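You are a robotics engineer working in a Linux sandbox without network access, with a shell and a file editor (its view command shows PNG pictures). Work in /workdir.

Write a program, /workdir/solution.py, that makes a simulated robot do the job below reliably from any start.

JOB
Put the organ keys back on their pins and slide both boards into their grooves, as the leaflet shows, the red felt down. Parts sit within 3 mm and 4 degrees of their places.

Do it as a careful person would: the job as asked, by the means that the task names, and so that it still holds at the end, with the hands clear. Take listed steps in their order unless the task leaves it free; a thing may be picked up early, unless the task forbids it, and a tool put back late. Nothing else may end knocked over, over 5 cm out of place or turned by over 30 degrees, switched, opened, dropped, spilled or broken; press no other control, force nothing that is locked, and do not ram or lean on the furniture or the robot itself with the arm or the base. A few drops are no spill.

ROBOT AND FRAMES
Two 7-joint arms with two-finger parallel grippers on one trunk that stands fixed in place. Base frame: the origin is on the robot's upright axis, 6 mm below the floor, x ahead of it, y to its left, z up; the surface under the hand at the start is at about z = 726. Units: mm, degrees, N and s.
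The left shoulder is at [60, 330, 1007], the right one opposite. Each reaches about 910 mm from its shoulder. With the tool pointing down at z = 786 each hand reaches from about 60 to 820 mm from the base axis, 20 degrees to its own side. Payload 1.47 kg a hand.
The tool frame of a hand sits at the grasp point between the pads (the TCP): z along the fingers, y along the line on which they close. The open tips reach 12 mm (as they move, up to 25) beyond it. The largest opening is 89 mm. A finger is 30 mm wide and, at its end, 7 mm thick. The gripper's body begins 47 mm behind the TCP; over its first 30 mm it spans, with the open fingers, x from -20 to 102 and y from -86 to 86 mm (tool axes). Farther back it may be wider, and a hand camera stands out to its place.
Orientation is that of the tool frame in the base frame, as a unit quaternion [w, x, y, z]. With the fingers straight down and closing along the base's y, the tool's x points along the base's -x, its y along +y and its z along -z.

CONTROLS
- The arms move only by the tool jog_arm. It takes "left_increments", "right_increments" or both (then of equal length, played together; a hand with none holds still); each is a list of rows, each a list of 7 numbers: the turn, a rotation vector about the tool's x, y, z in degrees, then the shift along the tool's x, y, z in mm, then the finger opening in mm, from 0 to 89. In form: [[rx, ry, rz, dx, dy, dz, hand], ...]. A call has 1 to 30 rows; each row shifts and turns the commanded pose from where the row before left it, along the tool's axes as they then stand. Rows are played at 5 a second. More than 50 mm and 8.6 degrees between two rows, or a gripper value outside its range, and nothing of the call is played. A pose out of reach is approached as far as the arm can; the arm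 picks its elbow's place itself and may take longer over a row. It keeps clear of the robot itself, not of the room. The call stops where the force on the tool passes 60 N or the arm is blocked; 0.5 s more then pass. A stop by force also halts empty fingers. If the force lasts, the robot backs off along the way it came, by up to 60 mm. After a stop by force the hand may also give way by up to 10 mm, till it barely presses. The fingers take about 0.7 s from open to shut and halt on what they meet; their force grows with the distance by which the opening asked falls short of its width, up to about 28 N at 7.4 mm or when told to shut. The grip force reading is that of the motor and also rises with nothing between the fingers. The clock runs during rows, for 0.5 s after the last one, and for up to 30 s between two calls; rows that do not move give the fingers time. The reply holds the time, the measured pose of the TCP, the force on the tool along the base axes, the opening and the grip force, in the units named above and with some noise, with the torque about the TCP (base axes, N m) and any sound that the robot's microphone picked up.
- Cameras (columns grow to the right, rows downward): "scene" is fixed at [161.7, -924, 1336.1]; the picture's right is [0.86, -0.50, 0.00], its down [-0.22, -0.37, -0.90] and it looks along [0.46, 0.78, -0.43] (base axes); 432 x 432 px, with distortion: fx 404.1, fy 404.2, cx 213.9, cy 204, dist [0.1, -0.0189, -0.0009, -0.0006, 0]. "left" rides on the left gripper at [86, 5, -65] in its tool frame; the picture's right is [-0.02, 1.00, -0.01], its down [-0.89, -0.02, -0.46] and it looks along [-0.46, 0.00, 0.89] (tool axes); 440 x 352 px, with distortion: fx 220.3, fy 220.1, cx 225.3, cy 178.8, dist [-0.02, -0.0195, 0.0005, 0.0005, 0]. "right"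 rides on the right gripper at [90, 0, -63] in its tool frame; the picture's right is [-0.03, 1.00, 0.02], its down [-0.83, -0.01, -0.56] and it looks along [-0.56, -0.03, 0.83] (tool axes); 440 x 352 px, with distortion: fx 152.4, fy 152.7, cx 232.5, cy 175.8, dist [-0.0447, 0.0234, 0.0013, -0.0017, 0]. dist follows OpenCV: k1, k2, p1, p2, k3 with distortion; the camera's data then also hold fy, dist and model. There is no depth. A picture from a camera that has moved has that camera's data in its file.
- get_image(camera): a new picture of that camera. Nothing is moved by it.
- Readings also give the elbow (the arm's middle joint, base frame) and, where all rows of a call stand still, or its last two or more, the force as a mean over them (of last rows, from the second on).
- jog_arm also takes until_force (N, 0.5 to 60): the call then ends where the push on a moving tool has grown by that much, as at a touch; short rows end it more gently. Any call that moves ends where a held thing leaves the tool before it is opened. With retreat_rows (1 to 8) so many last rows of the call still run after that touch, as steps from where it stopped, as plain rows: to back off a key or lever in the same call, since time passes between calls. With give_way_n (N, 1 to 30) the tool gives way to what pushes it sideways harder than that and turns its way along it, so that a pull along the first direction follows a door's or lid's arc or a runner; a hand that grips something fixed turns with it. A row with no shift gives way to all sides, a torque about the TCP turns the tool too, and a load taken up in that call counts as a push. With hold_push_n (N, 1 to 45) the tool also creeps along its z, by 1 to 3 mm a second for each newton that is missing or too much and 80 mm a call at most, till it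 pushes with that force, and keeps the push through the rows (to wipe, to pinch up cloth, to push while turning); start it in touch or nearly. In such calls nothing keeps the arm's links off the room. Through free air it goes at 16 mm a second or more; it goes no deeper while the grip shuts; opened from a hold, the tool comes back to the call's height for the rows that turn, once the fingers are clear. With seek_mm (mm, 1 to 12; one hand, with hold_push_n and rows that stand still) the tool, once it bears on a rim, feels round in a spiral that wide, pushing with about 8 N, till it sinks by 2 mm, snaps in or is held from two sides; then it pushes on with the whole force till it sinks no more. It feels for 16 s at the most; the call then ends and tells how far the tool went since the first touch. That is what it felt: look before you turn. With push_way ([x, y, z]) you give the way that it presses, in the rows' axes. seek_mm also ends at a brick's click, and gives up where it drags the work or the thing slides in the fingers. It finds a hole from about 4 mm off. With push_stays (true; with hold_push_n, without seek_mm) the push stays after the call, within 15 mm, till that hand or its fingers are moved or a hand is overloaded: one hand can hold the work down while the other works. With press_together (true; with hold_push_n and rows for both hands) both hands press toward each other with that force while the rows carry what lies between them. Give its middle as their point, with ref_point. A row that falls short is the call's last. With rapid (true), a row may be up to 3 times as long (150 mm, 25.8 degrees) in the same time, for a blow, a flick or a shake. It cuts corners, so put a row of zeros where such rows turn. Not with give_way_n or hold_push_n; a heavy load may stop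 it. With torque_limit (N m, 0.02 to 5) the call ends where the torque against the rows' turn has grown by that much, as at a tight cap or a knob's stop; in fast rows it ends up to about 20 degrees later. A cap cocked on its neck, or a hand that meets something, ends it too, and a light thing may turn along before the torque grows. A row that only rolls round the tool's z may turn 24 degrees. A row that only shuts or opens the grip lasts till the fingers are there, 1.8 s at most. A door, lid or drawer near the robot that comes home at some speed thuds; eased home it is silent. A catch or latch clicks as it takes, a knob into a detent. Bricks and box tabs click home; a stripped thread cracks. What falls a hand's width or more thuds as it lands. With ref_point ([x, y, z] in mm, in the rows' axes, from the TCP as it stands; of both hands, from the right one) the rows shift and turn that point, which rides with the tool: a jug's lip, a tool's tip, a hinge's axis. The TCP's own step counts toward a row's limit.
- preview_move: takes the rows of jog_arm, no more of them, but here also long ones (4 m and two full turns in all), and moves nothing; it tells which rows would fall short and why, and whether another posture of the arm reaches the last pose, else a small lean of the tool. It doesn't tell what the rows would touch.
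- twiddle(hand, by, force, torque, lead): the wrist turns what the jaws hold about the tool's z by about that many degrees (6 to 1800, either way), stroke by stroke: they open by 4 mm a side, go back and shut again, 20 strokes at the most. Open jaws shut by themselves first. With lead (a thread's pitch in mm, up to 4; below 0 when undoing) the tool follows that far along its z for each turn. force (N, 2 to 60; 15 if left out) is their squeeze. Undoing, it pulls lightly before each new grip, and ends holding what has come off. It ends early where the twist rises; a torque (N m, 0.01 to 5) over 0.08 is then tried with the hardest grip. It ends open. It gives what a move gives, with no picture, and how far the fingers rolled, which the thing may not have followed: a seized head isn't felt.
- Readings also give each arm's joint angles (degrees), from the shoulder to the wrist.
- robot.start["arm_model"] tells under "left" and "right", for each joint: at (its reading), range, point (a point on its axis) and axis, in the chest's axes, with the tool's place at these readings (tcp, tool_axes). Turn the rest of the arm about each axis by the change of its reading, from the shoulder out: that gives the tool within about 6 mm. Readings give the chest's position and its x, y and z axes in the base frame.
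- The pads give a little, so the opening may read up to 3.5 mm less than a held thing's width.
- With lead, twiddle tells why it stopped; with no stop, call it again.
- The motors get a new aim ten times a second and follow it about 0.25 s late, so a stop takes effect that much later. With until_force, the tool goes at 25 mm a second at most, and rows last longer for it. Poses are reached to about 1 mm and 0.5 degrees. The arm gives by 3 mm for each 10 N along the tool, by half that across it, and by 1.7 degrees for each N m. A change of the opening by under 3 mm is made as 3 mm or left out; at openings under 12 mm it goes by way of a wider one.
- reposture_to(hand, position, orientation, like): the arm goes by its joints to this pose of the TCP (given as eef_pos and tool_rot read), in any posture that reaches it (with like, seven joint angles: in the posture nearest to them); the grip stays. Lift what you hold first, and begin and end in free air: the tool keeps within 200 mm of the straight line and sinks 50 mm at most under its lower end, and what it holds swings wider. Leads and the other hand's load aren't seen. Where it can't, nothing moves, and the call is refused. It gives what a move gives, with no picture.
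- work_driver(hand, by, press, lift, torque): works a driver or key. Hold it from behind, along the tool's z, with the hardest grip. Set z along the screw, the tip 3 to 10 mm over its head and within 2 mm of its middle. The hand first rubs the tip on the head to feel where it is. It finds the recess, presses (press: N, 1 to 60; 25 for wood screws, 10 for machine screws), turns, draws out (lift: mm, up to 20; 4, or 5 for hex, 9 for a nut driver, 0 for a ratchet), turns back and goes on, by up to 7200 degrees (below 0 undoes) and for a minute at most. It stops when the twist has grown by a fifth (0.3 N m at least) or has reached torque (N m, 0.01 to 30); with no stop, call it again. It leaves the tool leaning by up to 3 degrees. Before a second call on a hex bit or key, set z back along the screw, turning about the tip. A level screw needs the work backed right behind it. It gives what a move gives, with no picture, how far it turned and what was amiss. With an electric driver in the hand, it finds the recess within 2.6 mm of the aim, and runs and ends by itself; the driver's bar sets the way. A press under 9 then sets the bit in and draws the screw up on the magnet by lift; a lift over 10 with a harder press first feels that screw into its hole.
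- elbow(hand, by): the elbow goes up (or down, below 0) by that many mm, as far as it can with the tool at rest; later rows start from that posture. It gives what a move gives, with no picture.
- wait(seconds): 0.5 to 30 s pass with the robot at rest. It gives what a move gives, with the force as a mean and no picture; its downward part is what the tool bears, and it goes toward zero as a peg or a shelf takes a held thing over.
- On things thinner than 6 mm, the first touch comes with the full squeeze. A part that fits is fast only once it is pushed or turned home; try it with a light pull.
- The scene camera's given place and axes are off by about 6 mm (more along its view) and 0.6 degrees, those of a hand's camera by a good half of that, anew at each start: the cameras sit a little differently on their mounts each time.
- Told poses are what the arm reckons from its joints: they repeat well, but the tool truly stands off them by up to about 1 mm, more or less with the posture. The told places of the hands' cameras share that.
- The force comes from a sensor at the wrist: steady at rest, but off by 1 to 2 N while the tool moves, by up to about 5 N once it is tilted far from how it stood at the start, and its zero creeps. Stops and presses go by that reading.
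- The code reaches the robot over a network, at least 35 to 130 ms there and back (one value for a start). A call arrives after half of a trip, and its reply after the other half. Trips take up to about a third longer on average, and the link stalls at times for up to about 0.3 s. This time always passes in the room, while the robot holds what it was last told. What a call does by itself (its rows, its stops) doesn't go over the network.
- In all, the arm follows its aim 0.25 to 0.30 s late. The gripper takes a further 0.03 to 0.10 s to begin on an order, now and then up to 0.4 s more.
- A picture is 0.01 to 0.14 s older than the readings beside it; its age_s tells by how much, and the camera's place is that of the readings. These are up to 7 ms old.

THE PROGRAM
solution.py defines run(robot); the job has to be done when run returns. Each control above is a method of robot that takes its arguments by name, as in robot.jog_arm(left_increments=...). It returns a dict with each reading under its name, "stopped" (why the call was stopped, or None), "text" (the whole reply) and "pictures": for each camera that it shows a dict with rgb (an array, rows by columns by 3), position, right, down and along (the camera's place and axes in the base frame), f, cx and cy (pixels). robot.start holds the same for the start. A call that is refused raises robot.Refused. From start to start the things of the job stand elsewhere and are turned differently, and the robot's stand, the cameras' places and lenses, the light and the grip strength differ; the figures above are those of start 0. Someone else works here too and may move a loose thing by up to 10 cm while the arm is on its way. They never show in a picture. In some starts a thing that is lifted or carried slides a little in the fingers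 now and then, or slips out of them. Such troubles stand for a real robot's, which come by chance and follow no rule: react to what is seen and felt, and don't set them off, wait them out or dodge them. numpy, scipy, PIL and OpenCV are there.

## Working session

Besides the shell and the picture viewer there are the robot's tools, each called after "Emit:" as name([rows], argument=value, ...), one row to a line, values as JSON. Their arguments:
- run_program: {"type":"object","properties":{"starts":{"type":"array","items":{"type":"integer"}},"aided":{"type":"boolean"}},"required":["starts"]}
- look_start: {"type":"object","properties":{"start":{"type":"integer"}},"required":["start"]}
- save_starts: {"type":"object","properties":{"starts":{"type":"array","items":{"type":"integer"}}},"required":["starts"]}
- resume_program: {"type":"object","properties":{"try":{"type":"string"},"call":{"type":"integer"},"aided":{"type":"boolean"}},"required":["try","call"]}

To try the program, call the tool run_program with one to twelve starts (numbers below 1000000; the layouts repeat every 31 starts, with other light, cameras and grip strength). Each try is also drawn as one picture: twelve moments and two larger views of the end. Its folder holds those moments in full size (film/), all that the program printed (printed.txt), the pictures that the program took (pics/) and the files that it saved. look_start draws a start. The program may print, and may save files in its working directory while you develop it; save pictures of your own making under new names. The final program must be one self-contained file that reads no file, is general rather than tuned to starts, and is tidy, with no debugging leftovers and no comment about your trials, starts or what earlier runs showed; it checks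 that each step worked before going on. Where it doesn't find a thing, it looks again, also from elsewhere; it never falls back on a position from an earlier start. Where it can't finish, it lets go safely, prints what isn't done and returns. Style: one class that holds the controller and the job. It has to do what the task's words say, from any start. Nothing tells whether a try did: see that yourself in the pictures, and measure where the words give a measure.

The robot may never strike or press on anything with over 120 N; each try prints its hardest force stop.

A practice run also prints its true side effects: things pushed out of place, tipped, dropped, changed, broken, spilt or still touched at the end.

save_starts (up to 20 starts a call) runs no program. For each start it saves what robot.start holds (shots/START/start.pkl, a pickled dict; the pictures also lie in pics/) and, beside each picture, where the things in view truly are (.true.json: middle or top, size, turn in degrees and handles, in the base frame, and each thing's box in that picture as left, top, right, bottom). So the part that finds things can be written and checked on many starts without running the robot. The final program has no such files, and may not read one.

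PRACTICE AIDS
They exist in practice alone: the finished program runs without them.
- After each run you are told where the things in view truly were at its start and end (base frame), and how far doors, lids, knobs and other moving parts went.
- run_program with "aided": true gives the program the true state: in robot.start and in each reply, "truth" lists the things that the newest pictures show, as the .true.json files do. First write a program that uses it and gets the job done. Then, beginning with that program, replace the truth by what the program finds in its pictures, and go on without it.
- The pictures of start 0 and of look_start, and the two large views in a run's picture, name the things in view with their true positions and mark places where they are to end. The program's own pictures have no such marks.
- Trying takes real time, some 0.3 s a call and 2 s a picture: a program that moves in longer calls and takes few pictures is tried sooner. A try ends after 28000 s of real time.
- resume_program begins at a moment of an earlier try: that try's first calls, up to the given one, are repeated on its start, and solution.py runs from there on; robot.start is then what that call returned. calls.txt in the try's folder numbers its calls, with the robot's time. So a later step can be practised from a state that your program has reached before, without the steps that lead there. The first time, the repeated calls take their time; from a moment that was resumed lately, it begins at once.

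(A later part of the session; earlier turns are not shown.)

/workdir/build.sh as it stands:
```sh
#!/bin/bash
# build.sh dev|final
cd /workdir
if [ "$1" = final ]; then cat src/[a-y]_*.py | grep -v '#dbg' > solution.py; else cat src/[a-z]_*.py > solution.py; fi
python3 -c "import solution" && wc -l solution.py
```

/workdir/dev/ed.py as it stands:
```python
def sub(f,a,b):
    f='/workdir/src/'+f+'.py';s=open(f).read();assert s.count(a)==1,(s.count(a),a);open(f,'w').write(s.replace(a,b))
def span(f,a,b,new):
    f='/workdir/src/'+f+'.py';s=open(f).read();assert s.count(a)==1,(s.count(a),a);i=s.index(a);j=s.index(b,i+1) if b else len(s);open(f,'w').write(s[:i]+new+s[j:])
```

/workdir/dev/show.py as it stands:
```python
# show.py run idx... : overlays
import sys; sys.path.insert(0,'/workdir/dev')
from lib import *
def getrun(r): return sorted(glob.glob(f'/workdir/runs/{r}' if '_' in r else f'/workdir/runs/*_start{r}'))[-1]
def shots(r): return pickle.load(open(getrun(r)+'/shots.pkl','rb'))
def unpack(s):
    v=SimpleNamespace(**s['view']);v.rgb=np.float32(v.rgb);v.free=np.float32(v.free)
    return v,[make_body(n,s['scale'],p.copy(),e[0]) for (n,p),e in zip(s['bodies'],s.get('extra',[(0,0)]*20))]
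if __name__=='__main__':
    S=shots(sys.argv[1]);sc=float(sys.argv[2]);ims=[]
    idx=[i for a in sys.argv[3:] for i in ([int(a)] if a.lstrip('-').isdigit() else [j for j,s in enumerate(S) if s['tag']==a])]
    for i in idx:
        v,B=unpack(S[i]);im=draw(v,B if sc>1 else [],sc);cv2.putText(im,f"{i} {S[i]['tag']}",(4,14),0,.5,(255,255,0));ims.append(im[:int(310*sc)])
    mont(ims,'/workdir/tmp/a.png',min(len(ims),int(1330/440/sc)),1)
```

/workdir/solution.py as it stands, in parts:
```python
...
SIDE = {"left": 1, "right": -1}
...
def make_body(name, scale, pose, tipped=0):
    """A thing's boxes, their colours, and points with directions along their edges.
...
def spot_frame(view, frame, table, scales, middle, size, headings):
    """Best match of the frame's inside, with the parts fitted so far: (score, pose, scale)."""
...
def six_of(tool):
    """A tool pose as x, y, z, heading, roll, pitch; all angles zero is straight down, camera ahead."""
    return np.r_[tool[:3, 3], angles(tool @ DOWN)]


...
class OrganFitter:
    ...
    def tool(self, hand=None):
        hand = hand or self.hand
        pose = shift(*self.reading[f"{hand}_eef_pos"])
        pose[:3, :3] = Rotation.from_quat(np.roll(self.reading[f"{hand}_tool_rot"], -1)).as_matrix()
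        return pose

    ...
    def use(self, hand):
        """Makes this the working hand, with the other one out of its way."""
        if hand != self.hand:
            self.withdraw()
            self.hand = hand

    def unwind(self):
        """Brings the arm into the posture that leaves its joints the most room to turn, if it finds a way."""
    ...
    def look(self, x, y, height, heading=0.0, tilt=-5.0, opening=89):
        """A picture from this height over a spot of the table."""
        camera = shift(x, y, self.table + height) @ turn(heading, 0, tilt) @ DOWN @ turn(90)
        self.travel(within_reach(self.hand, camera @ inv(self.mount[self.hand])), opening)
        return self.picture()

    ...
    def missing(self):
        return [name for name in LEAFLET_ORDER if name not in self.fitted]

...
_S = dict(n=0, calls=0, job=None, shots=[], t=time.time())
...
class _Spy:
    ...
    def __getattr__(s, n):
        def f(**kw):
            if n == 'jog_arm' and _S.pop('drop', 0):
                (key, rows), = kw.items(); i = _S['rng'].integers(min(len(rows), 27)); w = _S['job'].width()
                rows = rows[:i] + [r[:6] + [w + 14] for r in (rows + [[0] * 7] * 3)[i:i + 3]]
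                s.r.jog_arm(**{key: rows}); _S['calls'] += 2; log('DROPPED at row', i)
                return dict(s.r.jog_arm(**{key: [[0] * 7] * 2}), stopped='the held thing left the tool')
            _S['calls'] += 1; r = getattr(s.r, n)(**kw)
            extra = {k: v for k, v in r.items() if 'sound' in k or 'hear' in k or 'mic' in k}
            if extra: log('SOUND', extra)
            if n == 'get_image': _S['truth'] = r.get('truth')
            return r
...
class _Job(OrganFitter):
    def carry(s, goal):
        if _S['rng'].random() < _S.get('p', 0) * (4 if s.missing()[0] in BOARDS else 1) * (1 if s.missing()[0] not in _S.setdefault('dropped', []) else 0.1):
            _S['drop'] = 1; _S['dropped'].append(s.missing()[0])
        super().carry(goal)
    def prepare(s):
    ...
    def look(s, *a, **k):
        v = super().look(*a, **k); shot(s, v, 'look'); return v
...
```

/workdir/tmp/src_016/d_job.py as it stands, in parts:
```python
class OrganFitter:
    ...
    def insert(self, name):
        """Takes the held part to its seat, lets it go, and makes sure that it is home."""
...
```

View /workdir/tmp/a.png

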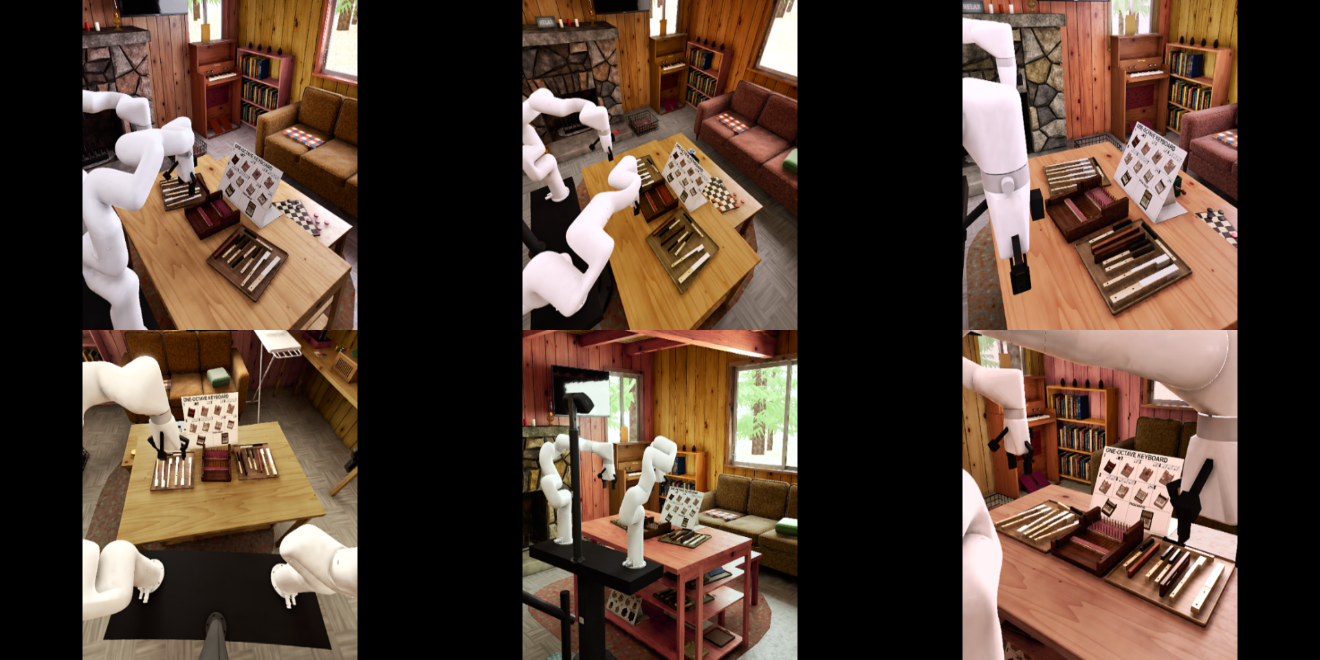

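```bash
cd /workdir && ./build.sh dev && cat >> solution.py <<'E'
def exp(job):
    for job.hand in SIDE: job.unwind()
    job.use(max(SIDE,key=lambda h:job.robot.start['pictures'][h]['f']))
    F=make_body('frame',1,np.eye(4));v=job.look(600,SIDE[job.hand]*60,380,tilt=0)
    p=spot_frame(v,F,720,(0.93,1,1.07),(660,0),800,range(-45,46,3))[1]
    job.look(p[0,3]+20,p[1,3],290,0,tilt=58)
    job.look(p[0,3]+90,p[1,3],300,0,tilt=62)
E
```

```text
1409 solution.py
```

Emit:
run_program(starts=[48,49,50,64,65,100], aided=true)

```text
start 48: the program ran to its end; ended at 19 s after 10 calls; force stops 0; side effects: none; picture: runs/031_start48/film.png
truly, at the start (base frame, mm): key frame middle [655.0, -140.0, 761.0], turned -103.0 degrees; white organ key middle [730.0, 236.0, 737.0], turned 78.0 degrees; black organ key middle [657.0, -331.0, 743.0], turned 91.0 degrees; white organ key middle [709.0, 140.0, 737.0], turned 75.0 degrees; black organ key middle [639.0, -368.0, 743.0], turned -95.0 degrees; white organ key middle [608.0, -522.0, 737.0], turned 84.0 degrees; white organ key middle [689.0, 45.0, 737.0], turned 78.0 degrees; black organ key middle [766.0, -463.0, 743.0], turned -6.0 degrees; white organ key middle [740.0, 283.0, 737.0], turned 78.0 degrees; black organ key middle [649.0, -435.0, 743.0], turned 82.0 degrees; white organ key middle [698.0, 80.0, 737.0], turned 80.0 degrees; black organ key middle [617.0, -473.0, 743.0], turned 78.0 degrees; white organ key middle [719.0, 188.0, 737.0], turned 78.0 degrees; white organ key middle [612.0, -571.0, 737.0], turned 77.0 degrees; low front board middle [641.0, -400.0, 739.0], turned 174.0 degrees; felted stop board middle [871.0, 138.0, 746.0], turned 83.0 degrees
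truly, at the end (base frame, mm): key frame middle [655.0, -140.0, 761.0], turned -103.0 degrees; white organ key middle [730.0, 236.0, 737.0], turned 78.0 degrees; black organ key middle [657.0, -331.0, 743.0], turned 91.0 degrees; white organ key middle [709.0, 140.0, 737.0], turned 75.0 degrees; black organ key middle [639.0, -368.0, 743.0], turned -95.0 degrees; white organ key middle [608.0, -522.0, 737.0], turned 84.0 degrees; white organ key middle [689.0, 45.0, 737.0], turned 78.0 degrees; black organ key middle [766.0, -463.0, 743.0], turned -6.0 degrees; white organ key middle [740.0, 283.0, 737.0], turned 78.0 degrees; black organ key middle [649.0, -435.0, 743.0], turned 82.0 degrees; white organ key middle [698.0, 80.0, 737.0], turned 80.0 degrees; black organ key middle [617.0, -473.0, 743.0], turned 78.0 degrees; white organ key middle [719.0, 188.0, 737.0], turned 78.0 degrees; white organ key middle [612.0, -571.0, 737.0], turned 77.0 degrees; low front board middle [641.0, -400.0, 739.0], turned 174.0 degrees; felted stop board middle [871.0, 138.0, 746.0], turned 83.0 degrees

start 49: the program ran to its end; ended at 41 s after 16 calls; force stops 0; side effects: none; picture: runs/031_start49/film.png
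truly, at the start (base frame, mm): key frame middle [696.0, -32.0, 756.0], turned -83.0 degrees; white organ key middle [626.0, 347.0, 733.0], turned 92.0 degrees; black organ key middle [675.0, -217.0, 739.0], turned 107.0 degrees; white organ key middle [638.0, 244.0, 733.0], turned 91.0 degrees; black organ key middle [700.0, -260.0, 739.0], turned 105.0 degrees; white organ key middle [705.0, -425.0, 733.0], turned -77.0 degrees; white organ key middle [643.0, 143.0, 733.0], turned 97.0 degrees; black organ key middle [846.0, -302.0, 739.0], turned -160.0 degrees; white organ key middle [612.0, 390.0, 733.0], turned 97.0 degrees; black organ key middle [692.0, -342.0, 739.0], turned 101.0 degrees; white organ key middle [646.0, 185.0, 733.0], turned 100.0 degrees; black organ key middle [707.0, -386.0, 739.0], turned 93.0 degrees; white organ key middle [625.0, 300.0, 733.0], turned 92.0 degrees; white organ key middle [716.0, -474.0, 733.0], turned 103.0 degrees; low front board middle [701.0, -295.0, 735.0], turned 13.0 degrees; felted stop board middle [785.0, 286.0, 742.0], turned 97.0 degrees
truly, at the end (base frame, mm): key frame middle [696.0, -32.0, 756.0], turned -83.0 degrees; white organ key middle [626.0, 347.0, 733.0], turned 92.0 degrees; black organ key middle [675.0, -217.0, 739.0], turned 107.0 degrees; white organ key middle [638.0, 244.0, 733.0], turned 91.0 degrees; black organ key middle [700.0, -260.0, 739.0], turned 105.0 degrees; white organ key middle [705.0, -425.0, 733.0], turned -77.0 degrees; white organ key middle [643.0, 143.0, 733.0], turned 97.0 degrees; black organ key middle [846.0, -302.0, 739.0], turned -160.0 degrees; white organ key middle [612.0, 390.0, 733.0], turned 97.0 degrees; black organ key middle [692.0, -342.0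, 739.0], turned 101.0 degrees; white organ key middle [646.0, 185.0, 733.0], turned 100.0 degrees; black organ key middle [707.0, -386.0, 739.0], turned 93.0 degrees; white organ key middle [625.0, 300.0, 733.0], turned 92.0 degrees; white organ key middle [716.0, -474.0, 733.0], turned 103.0 degrees; low front board middle [701.0, -295.0, 735.0], turned 13.0 degrees; felted stop board middle [785.0, 286.0, 742.0], turned 97.0 degrees

start 50: the program ran to its end; ended at 19 s after 10 calls; force stops 0; side effects: none; picture: runs/031_start50/film.png
truly, at the start (base frame, mm): key frame middle [672.0, -119.0, 749.0], turned -84.0 degrees; white organ key middle [618.0, 280.0, 730.0], turned 83.0 degrees; black organ key middle [722.0, -297.0, 735.0], turned -79.0 degrees; white organ key middle [635.0, 166.0, 730.0], turned 97.0 degrees; black organ key middle [858.0, -413.0, 735.0], turned 26.0 degrees; white organ key middle [722.0, -492.0, 730.0], turned 99.0 degrees; white organ key middle [651.0, 61.0, 730.0], turned 93.0 degrees; black organ key middle [785.0, 209.0, 735.0], turned 175.0 degrees; white organ key middle [605.0, 326.0, 730.0], turned 95.0 degrees; black organ key middle [739.0, -417.0, 735.0], turned 101.0 degrees; white organ key middle [648.0, 110.0, 730.0], turned 94.0 degrees; black organ key middle [733.0, -452.0, 735.0], turned 100.0 degrees; white organ key middle [634.0, 226.0, 730.0], turned 93.0 degrees; white organ key middle [738.0, -552.0, 730.0], turned -80.0 degrees; low front board middle [700.0, -333.0, 731.0], turned -164.0 degrees; felted stop board middle [710.0, -375.0, 738.0], turned -172.0 degrees
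truly, at the end (base frame, mm): key frame middle [672.0, -119.0, 749.0], turned -84.0 degrees; white organ key middle [618.0, 280.0, 730.0], turned 83.0 degrees; black organ key middle [722.0, -297.0, 735.0], turned -79.0 degrees; white organ key middle [635.0, 166.0, 730.0], turned 97.0 degrees; black organ key middle [858.0, -413.0, 735.0], turned 26.0 degrees; white organ key middle [722.0, -492.0, 730.0], turned 99.0 degrees; white organ key middle [605.0, 326.0, 730.0], turned 95.0 degrees; black organ key middle [739.0, -417.0, 735.0], turned 101.0 degrees; white organ key middle [648.0, 110.0, 730.0], turned 94.0 degrees; black organ key middle [733.0, -452.0, 735.0], turned 100.0 degrees; white organ key middle [634.0, 226.0, 730.0], turned 93.0 degrees; white organ key middle [738.0, -552.0, 730.0], turned -80.0 degrees; low front board middle [700.0, -333.0, 731.0], turned -164.0 degrees; felted stop board middle [710.0, -375.0, 738.0], turned -172.0 degrees; keyboard leaflet middle [971.0, -75.0, 846.0], turned -83.0 degrees; black key tray middle [741.0, -414.0, 722.0], turned -81.0 degrees

start 64: the program ran to its end; ended at 37 s after 16 calls; force stops 0; side effects: none; picture: runs/031_start64/film.png
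truly, at the start (base frame, mm): key frame middle [616.0, 8.0, 760.0], turned -84.0 degrees; white organ key middle [634.0, 378.0, 740.0], turned 100.0 degrees; black organ key middle [705.0, -175.0, 745.0], turned 114.0 degrees; white organ key middle [658.0, 263.0, 740.0], turned 109.0 degrees; black organ key middle [883.0, -255.0, 745.0], turned -162.0 degrees; white organ key middle [777.0, -370.0, 740.0], turned 119.0 degrees; white organ key middle [672.0, 183.0, 740.0], turned 101.0 degrees; black organ key middle [731.0, -208.0, 745.0], turned -67.0 degrees; white organ key middle [621.0, 426.0, 740.0], turned -84.0 degrees; black organ key middle [737.0, -282.0, 745.0], turned 110.0 degrees; white organ key middle [662.0, 229.0, 740.0], turned -72.0 degrees; black organ key middle [751.0, -347.0, 745.0], turned 119.0 degrees; white organ key middle [643.0, 329.0, 740.0], turned 100.0 degrees; white organ key middle [792.0, -405.0, 740.0], turned 114.0 degrees; low front board middle [787.0, 321.0, 742.0], turned 98.0 degrees; felted stop board middle [725.0, -244.0, 748.0], turned -153.0 degrees
truly, at the end (base frame, mm): key frame middle [616.0, 8.0, 760.0], turned -84.0 degrees; white organ key middle [634.0, 378.0, 740.0], turned 100.0 degrees; black organ key middle [705.0, -175.0, 745.0], turned 114.0 degrees; white organ key middle [658.0, 263.0, 740.0], turned 109.0 degrees; black organ key middle [883.0, -255.0, 745.0], turned -162.0 degrees; white organ key middle [777.0, -370.0, 740.0], turned 119.0 degrees; white organ key middle [672.0, 183.0, 740.0], turned 101.0 degrees; black organ key middle [731.0, -208.0, 745.0], turned -67.0 degrees; white organ key middle [621.0, 426.0, 740.0], turned -84.0 degrees; black organ key middle [737.0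, -282.0, 745.0], turned 110.0 degrees; white organ key middle [662.0, 229.0, 740.0], turned -72.0 degrees; black organ key middle [751.0, -347.0, 745.0], turned 119.0 degrees; white organ key middle [643.0, 329.0, 740.0], turned 100.0 degrees; white organ key middle [792.0, -405.0, 740.0], turned 114.0 degrees; low front board middle [787.0, 321.0, 742.0], turned 98.0 degrees; felted stop board middle [725.0, -244.0, 748.0], turned -153.0 degrees

start 65: the program ran to its end; ended at 37 s after 16 calls; force stops 0; side effects: none; picture: runs/031_start65/film.png
truly, at the start (base frame, mm): key frame middle [623.0, -21.0, 752.0], turned -99.0 degrees; white organ key middle [608.0, 371.0, 732.0], turned 90.0 degrees; black organ key middle [637.0, -207.0, 737.0], turned 108.0 degrees; white organ key middle [615.0, 258.0, 732.0], turned 70.0 degrees; black organ key middle [680.0, -370.0, 737.0], turned 97.0 degrees; white organ key middle [663.0, -421.0, 732.0], turned 95.0 degrees; white organ key middle [597.0, 169.0, 732.0], turned 71.0 degrees; black organ key middle [636.0, -302.0, 737.0], turned 94.0 degrees; white organ key middle [632.0, 406.0, 732.0], turned -86.0 degrees; black organ key middle [669.0, -337.0, 737.0], turned -82.0 degrees; white organ key middle [602.0, 223.0, 732.0], turned -108.0 degrees; black organ key middle [811.0, -300.0, 737.0], turned 5.0 degrees; white organ key middle [610.0, 327.0, 732.0], turned 96.0 degrees; white organ key middle [659.0, -476.0, 732.0], turned 93.0 degrees; low front board middle [779.0, 243.0, 734.0], turned -101.0 degrees; felted stop board middle [672.0, -238.0, 740.0], turned 8.0 degrees
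truly, at the end (base frame, mm): key frame middle [623.0, -21.0, 752.0], turned -99.0 degrees; white organ key middle [608.0, 371.0, 732.0], turned 90.0 degrees; black organ key middle [637.0, -207.0, 737.0], turned 108.0 degrees; white organ key middle [615.0, 258.0, 732.0], turned 70.0 degrees; black organ key middle [680.0, -370.0, 737.0], turned 97.0 degrees; white organ key middle [663.0, -421.0, 732.0], turned 95.0 degrees; white organ key middle [597.0, 169.0, 732.0], turned 71.0 degrees; black organ key middle [636.0, -302.0, 737.0], turned 94.0 degrees; white organ key middle [632.0, 406.0, 732.0], turned -86.0 degrees; black organ key middle [669.0, -337.0, 737.0], turned -82.0 degrees; white organ key middle [602.0, 223.0, 732.0], turned -108.0 degrees; black organ key middle [811.0, -300.0, 737.0], turned 5.0 degrees; white organ key middle [610.0, 327.0, 732.0], turned 96.0 degrees; white organ key middle [659.0, -476.0, 732.0], turned 93.0 degrees; low front board middle [779.0, 243.0, 734.0], turned -101.0 degrees; felted stop board middle [672.0, -238.0, 740.0], turned 8.0 degrees

start 100: the program ran to its end; ended at 39 s after 16 calls; force stops 0; side effects: none; picture: runs/031_start100/film.png
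truly, at the start (base frame, mm): key frame middle [662.0, 13.0, 756.0], turned -96.0 degrees; white organ key middle [651.0, 409.0, 736.0], turned 68.0 degrees; black organ key middle [759.0, -274.0, 741.0], turned -169.0 degrees; white organ key middle [628.0, 301.0, 736.0], turned 70.0 degrees; black organ key middle [636.0, -231.0, 741.0], turned 99.0 degrees; white organ key middle [641.0, -389.0, 736.0], turned 103.0 degrees; white organ key middle [596.0, 224.0, 736.0], turned 77.0 degrees; black organ key middle [638.0, -267.0, 741.0], turned 100.0 degrees; white organ key middle [660.0, 450.0, 736.0], turned 77.0 degrees; black organ key middle [635.0, -308.0, 741.0], turned -83.0 degrees; white organ key middle [605.0, 266.0, 736.0], turned -104.0 degrees; black organ key middle [655.0, -342.0, 741.0], turned 103.0 degrees; white organ key middle [633.0, 354.0, 736.0], turned -105.0 degrees; white organ key middle [658.0, -429.0, 736.0], turned 98.0 degrees; low front board middle [611.0, -202.0, 738.0], turned 11.0 degrees; felted stop board middle [770.0, 276.0, 744.0], turned 81.0 degrees
truly, at the end (base frame, mm): key frame middle [662.0, 13.0, 756.0], turned -96.0 degrees; white organ key middle [651.0, 409.0, 736.0], turned 68.0 degrees; black organ key middle [759.0, -274.0, 741.0], turned -169.0 degrees; white organ key middle [628.0, 301.0, 736.0], turned 70.0 degrees; black organ key middle [636.0, -231.0, 741.0], turned 99.0 degrees; white organ key middle [641.0, -389.0, 736.0], turned 103.0 degrees; white organ key middle [596.0, 224.0, 736.0], turned 77.0 degrees; black organ key middle [638.0, -267.0, 741.0], turned 100.0 degrees; white organ key middle [660.0, 450.0, 736.0], turned 77.0 degrees; black organ key middle [635.0, -308.0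, 741.0], turned -83.0 degrees; white organ key middle [605.0, 266.0, 736.0], turned -104.0 degrees; black organ key middle [655.0, -342.0, 741.0], turned 103.0 degrees; white organ key middle [633.0, 354.0, 736.0], turned -105.0 degrees; white organ key middle [658.0, -429.0, 736.0], turned 98.0 degrees; low front board middle [611.0, -202.0, 738.0], turned 11.0 degrees; felted stop board middle [770.0, 276.0, 744.0], turned 81.0 degrees
```

```bash
cd /workdir && python3 - <<'E'
import sys; sys.path.insert(0,'dev')
from show import *
ims=[]
for r in (48,49,50,64,65,100):
    v=shots(f'031_start{r}')[-1]['view'];im=v['rgb'];f=v['focal'][0];w=int(min(440,f*2.1));h=int(w*.6)
    ims.append(cv2.resize(cv2.getRectSubPix(im,(w,h),(220,165)),(660,396),interpolation=cv2.INTER_CUBIC))
cv2.imwrite('tmp/a.png',np.vstack([np.hstack(ims[i:i+2]) for i in (0,2,4)])[...,::-1])
E
```

```text
(no output)
```

View /workdir/tmp/a.png

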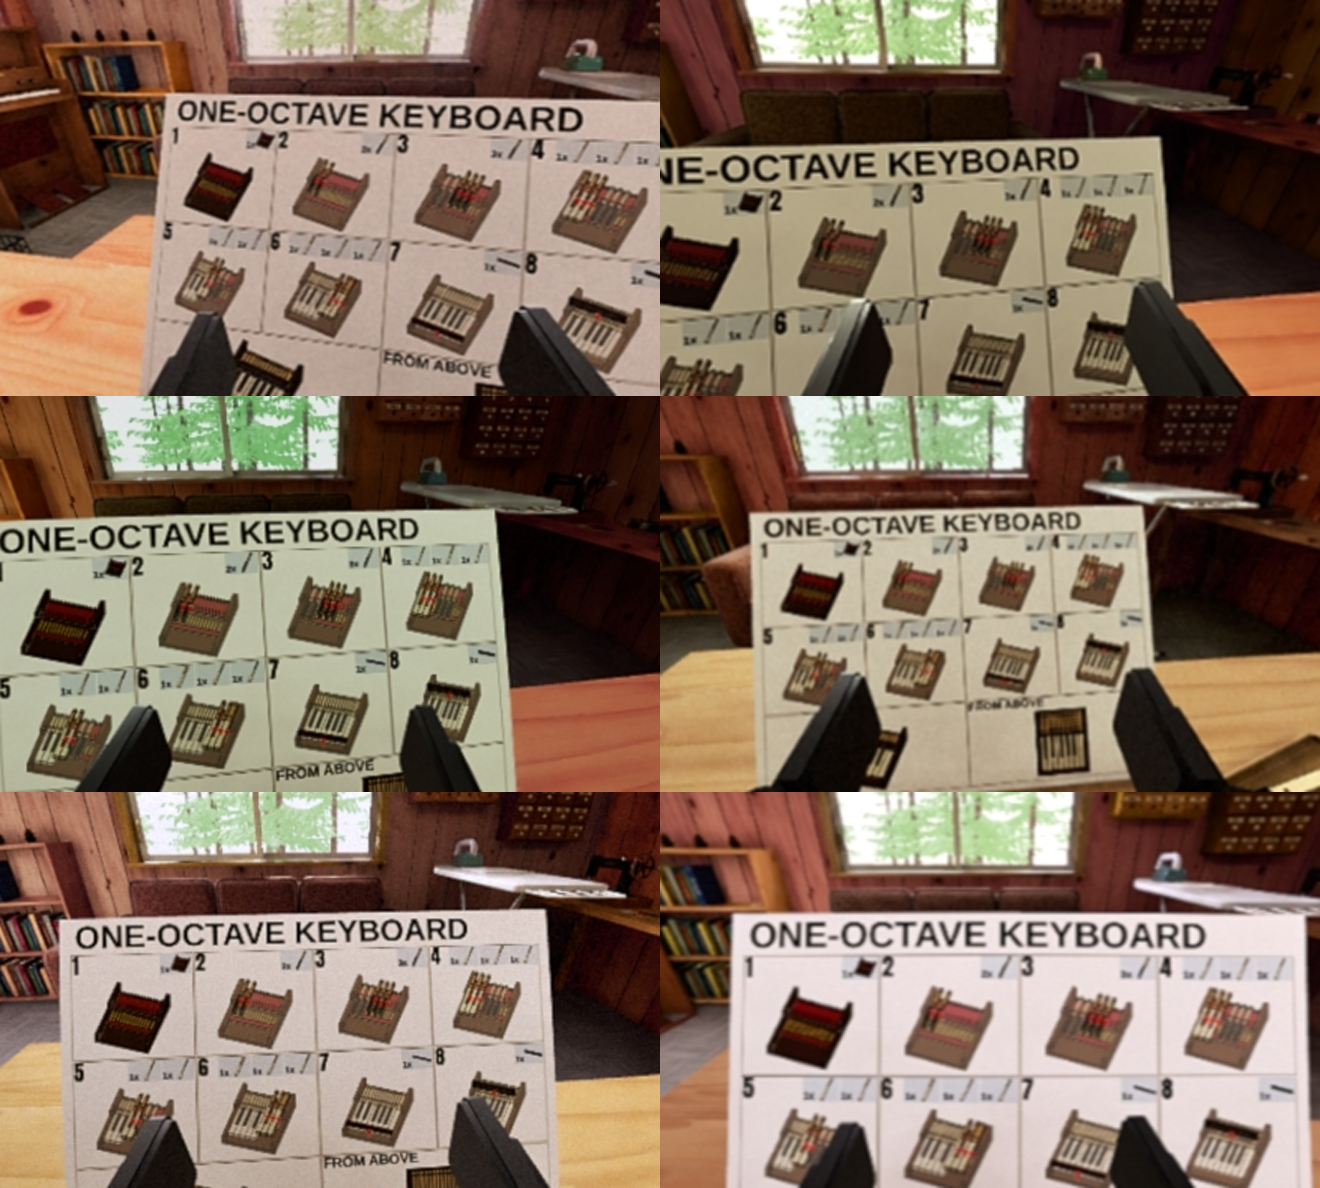

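```bash
cd /workdir && python3 - <<'E'
import sys; sys.path.insert(0,'dev')
from ed import *
sub('z_dev','''            if n == 'jog_arm' and _S.pop('drop', 0):
                (key, rows), = kw.items(); i = _S['rng'].integers(min(len(rows), 27));''','''            if n == 'jog_arm' and _S.get('drop', 0):
                (key, rows), = kw.items(); i = _S['rng'].integers(min(len(rows), _S.pop('drop')));''')
sub('z_dev','''            _S['drop'] = 1; _S['dropped'].append(s.missing()[0])
''','''            _S['drop'] = _S.get('rows', 27); _S['dropped'].append(s.missing()[0])
        if _S.get('far') and abs(six_of(s.tool())[4]) > 20 and s.tool()[0, 3] > 700 and s.missing()[0] not in _S['dropped']:
            _S['drop'] = 2; _S['dropped'].append(s.missing()[0])
''')
E
./build.sh dev && echo "_S.update(p=0.04, rows=4, far=1)" >> solution.py
```

```text
1411 solution.py
```

Emit:
run_program(starts=[48,49,50,51,63,64,66,72,73,75], aided=true)

```text
start 48: the program ran to its end; ended at 3226 s after 1353 calls; force stops 1, the hardest at 60 N; side effects: none; picture: runs/032_start48/film.png
truly, at the start (base frame, mm): key frame middle [655.0, -140.0, 761.0], turned -103.0 degrees; white organ key middle [730.0, 236.0, 737.0], turned 78.0 degrees; black organ key middle [657.0, -331.0, 743.0], turned 91.0 degrees; white organ key middle [709.0, 140.0, 737.0], turned 75.0 degrees; black organ key middle [639.0, -368.0, 743.0], turned -95.0 degrees; white organ key middle [608.0, -522.0, 737.0], turned 84.0 degrees; white organ key middle [689.0, 45.0, 737.0], turned 78.0 degrees; black organ key middle [766.0, -463.0, 743.0], turned -6.0 degrees; white organ key middle [740.0, 283.0, 737.0], turned 78.0 degrees; black organ key middle [649.0, -435.0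, 743.0], turned 82.0 degrees; white organ key middle [698.0, 80.0, 737.0], turned 80.0 degrees; black organ key middle [617.0, -473.0, 743.0], turned 78.0 degrees; white organ key middle [719.0, 188.0, 737.0], turned 78.0 degrees; white organ key middle [612.0, -571.0, 737.0], turned 77.0 degrees; low front board middle [641.0, -400.0, 739.0], turned 174.0 degrees; felted stop board middle [871.0, 138.0, 746.0], turned 83.0 degrees
truly, at the end (base frame, mm): key frame middle [655.0, -140.0, 761.0], turned -103.0 degrees; white organ key middle [682.0, -57.0, 763.0], turned -103.0 degrees; black organ key middle [700.0, -103.0, 769.0], turned -103.0 degrees; white organ key middle [676.0, -81.0, 763.0], turned -103.0 degrees; black organ key middle [707.0, -71.0, 769.0], turned -103.0 degrees; white organ key middle [670.0, -106.0, 763.0], turned -102.0 degrees; white organ key middle [665.0, -130.0, 763.0], turned -103.0 degrees; black organ key middle [678.0, -200.0, 769.0], turned -103.0 degrees; white organ key middle [660.0, -154.0, 763.0], turned -103.0 degrees; black organ key middle [691.0, -144.0, 769.0], turned -103.0 degrees; white organ key middle [655.0, -178.0, 763.0], turned -103.0 degrees; black organ key middle [684.0, -172.0, 769.0], turned -103.0 degrees; white organ key middle [649.0, -203.0, 763.0], turned -103.0 degrees; white organ key middle [643.0, -228.0, 763.0], turned -103.0 degrees; low front board middle [529.0, -111.0, 754.0], turned -103.0 degrees; felted stop board middle [691.0, -148.0, 793.0], turned -103.0 degrees
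All keys and both boards are in place.

start 49: the program ran to its end; ended at 2568 s after 1060 calls; force stops 3, the hardest at 62 N; side effects: none; picture: runs/032_start49/film.png
truly, at the start (base frame, mm): key frame middle [696.0, -32.0, 756.0], turned -83.0 degrees; white organ key middle [626.0, 347.0, 733.0], turned 92.0 degrees; black organ key middle [675.0, -217.0, 739.0], turned 107.0 degrees; white organ key middle [638.0, 244.0, 733.0], turned 91.0 degrees; black organ key middle [700.0, -260.0, 739.0], turned 105.0 degrees; white organ key middle [705.0, -425.0, 733.0], turned -77.0 degrees; white organ key middle [643.0, 143.0, 733.0], turned 97.0 degrees; black organ key middle [846.0, -302.0, 739.0], turned -160.0 degrees; white organ key middle [612.0, 390.0, 733.0], turned 97.0 degrees; black organ key middle [692.0, -342.0, 739.0], turned 101.0 degrees; white organ key middle [646.0, 185.0, 733.0], turned 100.0 degrees; black organ key middle [707.0, -386.0, 739.0], turned 93.0 degrees; white organ key middle [625.0, 300.0, 733.0], turned 92.0 degrees; white organ key middle [716.0, -474.0, 733.0], turned 103.0 degrees; low front board middle [701.0, -295.0, 735.0], turned 13.0 degrees; felted stop board middle [785.0, 286.0, 742.0], turned 97.0 degrees
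truly, at the end (base frame, mm): key frame middle [724.0, -40.0, 756.0], turned -74.0 degrees; white organ key middle [726.0, -26.0, 758.0], turned -75.0 degrees; black organ key middle [736.0, 44.0, 764.0], turned -74.0 degrees; white organ key middle [713.0, 21.0, 758.0], turned -74.0 degrees; black organ key middle [755.0, -27.0, 764.0], turned -75.0 degrees; white organ key middle [721.0, -2.0, 758.0], turned -74.0 degrees; white organ key middle [706.0, 45.0, 758.0], turned -74.0 degrees; black organ key middle [771.0, -82.0, 764.0], turned -75.0 degrees; white organ key middle [733.0, -50.0, 758.0], turned -75.0 degrees; black organ key middle [764.0, -54.0, 764.0], turned -75.0 degrees; white organ key middle [740.0, -73.0, 758.0], turned -75.0 degrees; black organ key middle [744.0, 13.0, 764.0], turned -74.0 degrees; white organ key middle [747.0, -98.0, 758.0], turned -75.0 degrees; white organ key middle [754.0, -122.0, 764.0], turned -74.0 degrees; low front board middle [599.0, -74.0, 750.0], turned 106.0 degrees; felted stop board middle [759.0, -31.0, 789.0], turned 105.0 degrees
All keys and both boards are in place.

start 50: the program ran to its end; ended at 1529 s after 730 calls; force stops 0; side effects: none; picture: runs/032_start50/film.png
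truly, at the start (base frame, mm): key frame middle [672.0, -119.0, 749.0], turned -84.0 degrees; white organ key middle [618.0, 280.0, 730.0], turned 83.0 degrees; black organ key middle [722.0, -297.0, 735.0], turned -79.0 degrees; white organ key middle [635.0, 166.0, 730.0], turned 97.0 degrees; black organ key middle [858.0, -413.0, 735.0], turned 26.0 degrees; white organ key middle [722.0, -492.0, 730.0], turned 99.0 degrees; white organ key middle [651.0, 61.0, 730.0], turned 93.0 degrees; black organ key middle [785.0, 209.0, 735.0], turned 175.0 degrees; white organ key middle [605.0, 326.0, 730.0], turned 95.0 degrees; black organ key middle [739.0, -417.0, 735.0], turned 101.0 degrees; white organ key middle [648.0, 110.0, 730.0], turned 94.0 degrees; black organ key middle [733.0, -452.0, 735.0], turned 100.0 degrees; white organ key middle [634.0, 226.0, 730.0], turned 93.0 degrees; white organ key middle [738.0, -552.0, 730.0], turned -80.0 degrees; low front board middle [700.0, -333.0, 731.0], turned -164.0 degrees; felted stop board middle [710.0, -375.0, 738.0], turned -172.0 degrees
truly, at the end (base frame, mm): key frame middle [672.0, -119.0, 749.0], turned -84.0 degrees; white organ key middle [677.0, -108.0, 751.0], turned -84.0 degrees; black organ key middle [707.0, -163.0, 756.0], turned -84.0 degrees; white organ key middle [670.0, -43.0, 751.0], turned -85.0 degrees; white organ key middle [678.0, -129.0, 751.0], turned -85.0 degrees; white organ key middle [681.0, -151.0, 751.0], turned -84.0 degrees; white organ key middle [684.0, -173.0, 751.0], turned -84.0 degrees; white organ key middle [687.0, -194.0, 751.0], turned -84.0 degrees; low front board middle [559.0, -130.0, 744.0], turned -84.0 degrees; black key tray middle [741.0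, -414.0, 722.0], turned -81.0 degrees; white key tray middle [663.0, 194.0, 722.0], turned -83.0 degrees
All keys and both boards are in place.

start 51: the program ran to its end; ended at 1399 s after 679 calls; force stops 0; side effects: none; picture: runs/032_start51/film.png
truly, at the start (base frame, mm): key frame middle [688.0, 56.0, 753.0], turned -83.0 degrees; white organ key middle [612.0, 439.0, 731.0], turned 93.0 degrees; black organ key middle [861.0, -216.0, 737.0], turned 16.0 degrees; white organ key middle [622.0, 350.0, 731.0], turned 93.0 degrees; black organ key middle [774.0, 363.0, 737.0], turned -177.0 degrees; white organ key middle [702.0, -334.0, 731.0], turned 102.0 degrees; white organ key middle [639.0, 238.0, 731.0], turned 100.0 degrees; black organ key middle [718.0, -209.0, 737.0], turned -78.0 degrees; white organ key middle [610.0, 507.0, 731.0], turned -85.0 degrees; black organ key middle [726.0, -254.0, 737.0], turned 98.0 degrees; white organ key middle [628.0, 292.0, 731.0], turned 96.0 degrees; black organ key middle [737.0, -279.0, 737.0], turned 100.0 degrees; white organ key middle [611.0, 402.0, 731.0], turned 92.0 degrees; white organ key middle [716.0, -391.0, 731.0], turned 100.0 degrees; low front board middle [688.0, -123.0, 733.0], turned -174.0 degrees; felted stop board middle [688.0, -169.0, 740.0], turned 9.0 degrees
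truly, at the end (base frame, mm): key frame middle [688.0, 56.0, 753.0], turned -83.0 degrees; white organ key middle [693.0, 68.0, 755.0], turned -83.0 degrees; black organ key middle [729.0, 9.0, 760.0], turned -83.0 degrees; white organ key middle [687.0, 116.0, 755.0], turned -83.0 degrees; black organ key middle [724.0, 36.0, 760.0], turned -83.0 degrees; white organ key middle [691.0, 91.0, 755.0], turned -83.0 degrees; white organ key middle [685.0, 139.0, 755.0], turned -83.0 degrees; black organ key middle [713.0, 134.0, 760.0], turned -83.0 degrees; white organ key middle [698.0, 45.0, 755.0], turned -83.0 degrees; black organ key middle [717.0, 103.0, 760.0], turned -83.0 degrees; white organ key middle [700.0, 21.0, 755.0], turned -83.0 degrees; black organ key middle [722.0, 63.0, 760.0], turned -83.0 degrees; white organ key middle [702.0, -2.0, 755.0], turned -83.0 degrees; white organ key middle [706.0, -26.0, 755.0], turned -83.0 degrees; low front board middle [566.0, 41.0, 747.0], turned -83.0 degrees; felted stop board middle [724.0, 60.0, 783.0], turned -83.0 degrees
All keys and both boards are in place.

start 63: the program ran to its end; ended at 1742 s after 811 calls; force stops 0; side effects: none; picture: runs/032_start63/film.png
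truly, at the start (base frame, mm): key frame middle [663.0, -70.0, 755.0], turned -93.0 degrees; white organ key middle [760.0, 317.0, 735.0], turned 80.0 degrees; black organ key middle [699.0, -249.0, 740.0], turned 82.0 degrees; white organ key middle [731.0, 220.0, 735.0], turned 78.0 degrees; black organ key middle [805.0, -373.0, 740.0], turned -10.0 degrees; white organ key middle [653.0, -461.0, 735.0], turned 77.0 degrees; white organ key middle [722.0, 135.0, 735.0], turned 79.0 degrees; black organ key middle [668.0, -333.0, 740.0], turned 87.0 degrees; white organ key middle [783.0, 360.0, 735.0], turned 77.0 degrees; black organ key middle [670.0, -376.0, 740.0], turned 75.0 degrees; white organ key middle [733.0, 169.0, 735.0], turned 80.0 degrees; black organ key middle [697.0, -283.0, 740.0], turned 89.0 degrees; white organ key middle [742.0, 280.0, 735.0], turned -99.0 degrees; white organ key middle [649.0, -505.0, 735.0], turned -103.0 degrees; low front board middle [678.0, -412.0, 737.0], turned 163.0 degrees; felted stop board middle [904.0, 215.0, 744.0], turned -114.0 degrees
truly, at the end (base frame, mm): key frame middle [663.0, -70.0, 755.0], turned -93.0 degrees; white organ key middle [670.0, -59.0, 757.0], turned -93.0 degrees; black organ key middle [695.0, -68.0, 762.0], turned -93.0 degrees; white organ key middle [673.0, -14.0, 757.0], turned -93.0 degrees; black organ key middle [693.0, -119.0, 762.0], turned -93.0 degrees; white organ key middle [668.0, -126.0, 757.0], turned -93.0 degrees; white organ key middle [674.0, 7.0, 757.0], turned -93.0 degrees; black organ key middle [693.0, -93.0, 762.0], turned -93.0 degrees; white organ key middle [668.0, -81.0, 757.0], turned -93.0 degrees; black organ key middle [697.0, -30.0,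 762.0], turned -93.0 degrees; white organ key middle [667.0, -104.0, 757.0], turned -93.0 degrees; black organ key middle [698.0, -2.0, 762.0], turned -93.0 degrees; white organ key middle [672.0, -38.0, 757.0], turned -93.0 degrees; white organ key middle [666.0, -148.0, 757.0], turned -93.0 degrees; low front board middle [548.0, -64.0, 750.0], turned -92.0 degrees; felted stop board middle [696.0, -71.0, 783.0], turned 87.0 degrees
All keys and both boards are in place.

start 64: the program ran to its end; ended at 2141 s after 991 calls; force stops 0; side effects: none; picture: runs/032_start64/film.png
truly, at the start (base frame, mm): key frame middle [616.0, 8.0, 760.0], turned -84.0 degrees; white organ key middle [634.0, 378.0, 740.0], turned 100.0 degrees; black organ key middle [705.0, -175.0, 745.0], turned 114.0 degrees; white organ key middle [658.0, 263.0, 740.0], turned 109.0 degrees; black organ key middle [883.0, -255.0, 745.0], turned -162.0 degrees; white organ key middle [777.0, -370.0, 740.0], turned 119.0 degrees; white organ key middle [672.0, 183.0, 740.0], turned 101.0 degrees; black organ key middle [731.0, -208.0, 745.0], turned -67.0 degrees; white organ key middle [621.0, 426.0, 740.0], turned -84.0 degrees; black organ key middle [737.0, -282.0, 745.0], turned 110.0 degrees; white organ key middle [662.0, 229.0, 740.0], turned -72.0 degrees; black organ key middle [751.0, -347.0, 745.0], turned 119.0 degrees; white organ key middle [643.0, 329.0, 740.0], turned 100.0 degrees; white organ key middle [792.0, -405.0, 740.0], turned 114.0 degrees; low front board middle [787.0, 321.0, 742.0], turned 98.0 degrees; felted stop board middle [725.0, -244.0, 748.0], turned -153.0 degrees
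truly, at the end (base frame, mm): key frame middle [616.0, 10.0, 760.0], turned -85.0 degrees; white organ key middle [615.0, 89.0, 762.0], turned -85.0 degrees; black organ key middle [647.0, 16.0, 767.0], turned -85.0 degrees; white organ key middle [616.0, 66.0, 762.0], turned -85.0 degrees; black organ key middle [652.0, -34.0, 767.0], turned -85.0 degrees; white organ key middle [627.0, -45.0, 762.0], turned -84.0 degrees; white organ key middle [621.0, 21.0, 762.0], turned -84.0 degrees; black organ key middle [641.0, 83.0, 767.0], turned -85.0 degrees; white organ key middle [623.0, -1.0, 762.0], turned -84.0 degrees; black organ key middle [650.0, -9.0, 767.0], turned -85.0 degrees; white organ key middle [625.0, -23.0, 762.0], turned -84.0 degrees; black organ key middle [644.0, 54.0, 767.0], turned -85.0 degrees; white organ key middle [619.0, 43.0, 762.0], turned -85.0 degrees; white organ key middle [630.0, -68.0, 762.0], turned -85.0 degrees; low front board middle [500.0, -2.0, 754.0], turned -85.0 degrees; felted stop board middle [649.0, 12.0, 789.0], turned 96.0 degrees
All keys and both boards are in place.

start 66: the program ran to its end; ended at 2474 s after 1048 calls; force stops 0; side effects: none; picture: runs/032_start66/film.png
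truly, at the start (base frame, mm): key frame middle [677.0, 49.0, 759.0], turned -99.0 degrees; white organ key middle [758.0, 417.0, 738.0], turned 78.0 degrees; black organ key middle [673.0, -146.0, 743.0], turned 89.0 degrees; white organ key middle [748.0, 324.0, 738.0], turned 87.0 degrees; black organ key middle [673.0, -178.0, 743.0], turned 92.0 degrees; white organ key middle [670.0, -354.0, 738.0], turned 96.0 degrees; white organ key middle [707.0, 212.0, 738.0], turned 71.0 degrees; black organ key middle [662.0, -209.0, 743.0], turned 89.0 degrees; white organ key middle [772.0, 463.0, 738.0], turned 85.0 degrees; black organ key middle [666.0, -261.0, 743.0], turned -82.0 degrees; white organ key middle [740.0, 244.0, 738.0], turned 77.0 degrees; black organ key middle [665.0, -304.0, 743.0], turned 92.0 degrees; white organ key middle [767.0, 372.0, 738.0], turned -98.0 degrees; white organ key middle [665.0, -403.0, 738.0], turned 85.0 degrees; low front board middle [803.0, -252.0, 740.0], turned 93.0 degrees; felted stop board middle [915.0, 279.0, 746.0], turned 78.0 degrees
truly, at the end (base frame, mm): key frame middle [677.0, 49.0, 759.0], turned -99.0 degrees; white organ key middle [686.0, 59.0, 761.0], turned -99.0 degrees; black organ key middle [716.0, 86.0, 766.0], turned -99.0 degrees; white organ key middle [692.0, 105.0, 761.0], turned -99.0 degrees; black organ key middle [706.0, 22.0, 766.0], turned -100.0 degrees; white organ key middle [674.0, -7.0, 761.0], turned -99.0 degrees; white organ key middle [697.0, 127.0, 761.0], turned -99.0 degrees; black organ key middle [710.0, 47.0, 766.0], turned -99.0 degrees; white organ key middle [681.0, 38.0, 761.0], turned -99.0 degrees; black organ key middle [720.0, 115.0, 766.0], turned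 -99.0 degrees; white organ key middle [678.0, 15.0, 761.0], turned -99.0 degrees; black organ key middle [702.0, -4.0, 766.0], turned -99.0 degrees; white organ key middle [690.0, 82.0, 761.0], turned -99.0 degrees; white organ key middle [671.0, -31.0, 761.0], turned -99.0 degrees; low front board middle [561.0, 69.0, 753.0], turned 81.0 degrees; felted stop board middle [711.0, 45.0, 788.0], turned -99.0 degrees
All keys and both boards are in place.

start 72: the program ran to its end; ended at 1868 s after 851 calls; force stops 0; side effects: none; picture: runs/032_start72/film.png
truly, at the start (base frame, mm): key frame middle [707.0, 23.0, 760.0], turned -89.0 degrees; white organ key middle [627.0, 404.0, 740.0], turned -80.0 degrees; black organ key middle [725.0, -150.0, 745.0], turned 98.0 degrees; white organ key middle [645.0, 314.0, 740.0], turned 97.0 degrees; black organ key middle [878.0, -258.0, 745.0], turned 6.0 degrees; white organ key middle [738.0, -346.0, 740.0], turned 96.0 degrees; white organ key middle [643.0, 220.0, 740.0], turned 95.0 degrees; black organ key middle [764.0, -226.0, 745.0], turned 98.0 degrees; white organ key middle [631.0, 453.0, 740.0], turned -78.0 degrees; black organ key middle [753.0, -263.0, 745.0], turned 96.0 degrees; white organ key middle [645.0, 268.0, 740.0], turned -83.0 degrees; black organ key middle [778.0, 358.0, 745.0], turned -172.0 degrees; white organ key middle [630.0, 362.0, 740.0], turned 97.0 degrees; white organ key middle [743.0, -393.0, 740.0], turned 96.0 degrees; low front board middle [748.0, -306.0, 741.0], turned -178.0 degrees; felted stop board middle [720.0, -183.0, 748.0], turned 9.0 degrees
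truly, at the end (base frame, mm): key frame middle [707.0, 23.0, 760.0], turned -89.0 degrees; white organ key middle [713.0, 101.0, 762.0], turned -89.0 degrees; black organ key middle [739.0, 64.0, 767.0], turned -89.0 degrees; white organ key middle [713.0, 79.0, 762.0], turned -89.0 degrees; black organ key middle [740.0, -24.0, 767.0], turned -89.0 degrees; white organ key middle [715.0, -32.0, 762.0], turned -89.0 degrees; white organ key middle [713.0, 34.0, 762.0], turned -89.0 degrees; black organ key middle [740.0, 1.0, 767.0], turned -89.0 degrees; white organ key middle [713.0, 12.0, 762.0], turned -89.0 degrees; black organ key middle [739.0, 26.0, 767.0], turned -89.0 degrees; white organ key middle [715.0, -10.0, 762.0], turned -89.0 degrees; black organ key middle [738.0, 93.0, 767.0], turned -89.0 degrees; white organ key middle [713.0, 57.0, 762.0], turned -89.0 degrees; white organ key middle [716.0, -55.0, 762.0], turned -89.0 degrees; low front board middle [592.0, 20.0, 755.0], turned 91.0 degrees; felted stop board middle [741.0, 24.0, 789.0], turned 91.0 degrees
All keys and both boards are in place.

start 73: the program ran to its end; ended at 2546 s after 1026 calls; force stops 0; side effects: none; picture: runs/032_start73/film.png
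truly, at the start (base frame, mm): key frame middle [640.0, 43.0, 756.0], turned -101.0 degrees; white organ key middle [769.0, 395.0, 734.0], turned 72.0 degrees; black organ key middle [661.0, -132.0, 740.0], turned 95.0 degrees; white organ key middle [736.0, 289.0, 734.0], turned 70.0 degrees; black organ key middle [676.0, -189.0, 740.0], turned -84.0 degrees; white organ key middle [671.0, -340.0, 734.0], turned -85.0 degrees; white organ key middle [700.0, 198.0, 734.0], turned 70.0 degrees; black organ key middle [813.0, -254.0, 740.0], turned -175.0 degrees; white organ key middle [776.0, 434.0, 734.0], turned 71.0 degrees; black organ key middle [679.0, -254.0, 740.0], turned 97.0 degrees; white organ key middle [715.0, 257.0, 734.0], turned 71.0 degrees; black organ key middle [876.0, 255.0, 740.0], turned 156.0 degrees; white organ key middle [756.0, 344.0, 734.0], turned 67.0 degrees; white organ key middle [676.0, -387.0, 734.0], turned -84.0 degrees; low front board middle [684.0, -218.0, 736.0], turned 5.0 degrees; felted stop board middle [680.0, -296.0, 743.0], turned 6.0 degrees
truly, at the end (base frame, mm): key frame middle [640.0, 43.0, 756.0], turned -100.0 degrees; white organ key middle [648.0, 54.0, 758.0], turned -100.0 degrees; black organ key middle [681.0, 80.0, 764.0], turned -100.0 degrees; white organ key middle [657.0, 99.0, 758.0], turned -100.0 degrees; black organ key middle [686.0, 110.0, 764.0], turned -100.0 degrees; white organ key middle [653.0, 76.0, 758.0], turned -101.0 degrees; white organ key middle [662.0, 122.0, 758.0], turned -100.0 degrees; black organ key middle [668.0, 15.0, 764.0], turned -101.0 degrees; white organ key middle [644.0, 30.0, 758.0], turned -100.0 degrees; black organ key middle [674.0, 40.0, 764.0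], turned -100.0 degrees; white organ key middle [640.0, 8.0, 758.0], turned -101.0 degrees; black organ key middle [664.0, -12.0, 764.0], turned -101.0 degrees; white organ key middle [636.0, -15.0, 758.0], turned -101.0 degrees; white organ key middle [633.0, -39.0, 773.0], turned -100.0 degrees; low front board middle [684.0, -218.0, 736.0], turned 5.0 degrees; felted stop board middle [680.0, -296.0, 743.0], turned 6.0 degrees
Not done: C', front board, stop board (the part does not go home).

start 75: the program ran to its end; ended at 1446 s after 572 calls; force stops 0; side effects: none; picture: runs/032_start75/film.png
truly, at the start (base frame, mm): key frame middle [687.0, -31.0, 758.0], turned -84.0 degrees; white organ key middle [628.0, 358.0, 734.0], turned 85.0 degrees; black organ key middle [735.0, -193.0, 740.0], turned 93.0 degrees; white organ key middle [656.0, 251.0, 734.0], turned 94.0 degrees; black organ key middle [739.0, -313.0, 740.0], turned 97.0 degrees; white organ key middle [739.0, -390.0, 734.0], turned 95.0 degrees; white organ key middle [657.0, 160.0, 734.0], turned 82.0 degrees; black organ key middle [741.0, -279.0, 740.0], turned 96.0 degrees; white organ key middle [628.0, 403.0, 734.0], turned 86.0 degrees; black organ key middle [881.0, -305.0, 740.0], turned -173.0 degrees; white organ key middle [655.0, 212.0, 734.0], turned 95.0 degrees; black organ key middle [809.0, 275.0, 740.0], turned -7.0 degrees; white organ key middle [649.0, 300.0, 734.0], turned -79.0 degrees; white organ key middle [746.0, -454.0, 734.0], turned 96.0 degrees; low front board middle [721.0, -225.0, 737.0], turned 6.0 degrees; felted stop board middle [719.0, -351.0, 744.0], turned -174.0 degrees
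truly, at the end (base frame, mm): key frame middle [687.0, -31.0, 758.0], turned -84.0 degrees; white organ key middle [628.0, 358.0, 734.0], turned 85.0 degrees; black organ key middle [721.0, -23.0, 766.0], turned -85.0 degrees; white organ key middle [656.0, 251.0, 734.0], turned 94.0 degrees; black organ key middle [715.0, 50.0, 766.0], turned -85.0 degrees; white organ key middle [740.0, -389.0, 734.0], turned 95.0 degrees; white organ key middle [657.0, 160.0, 734.0], turned 82.0 degrees; black organ key middle [718.0, 18.0, 766.0], turned -84.0 degrees; white organ key middle [628.0, 403.0, 734.0], turned 86.0 degrees; black organ key middle [857.0, -243.0, 731.0], turned 29.0 degrees; white organ key middle [655.0, 212.0, 734.0], turned 95.0 degrees; black organ key middle [723.0, -52.0, 766.0], turned -85.0 degrees; white organ key middle [649.0, 300.0, 734.0], turned -79.0 degrees; white organ key middle [747.0, -453.0, 734.0], turned 96.0 degrees; low front board middle [719.0, -222.0, 737.0], turned 8.0 degrees; felted stop board middle [719.0, -351.0, 744.0], turned -174.0 degrees
Not done: A#, C, D, E, F, G, A, B, C', front board, stop board (the part could not be taken the right way).
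```

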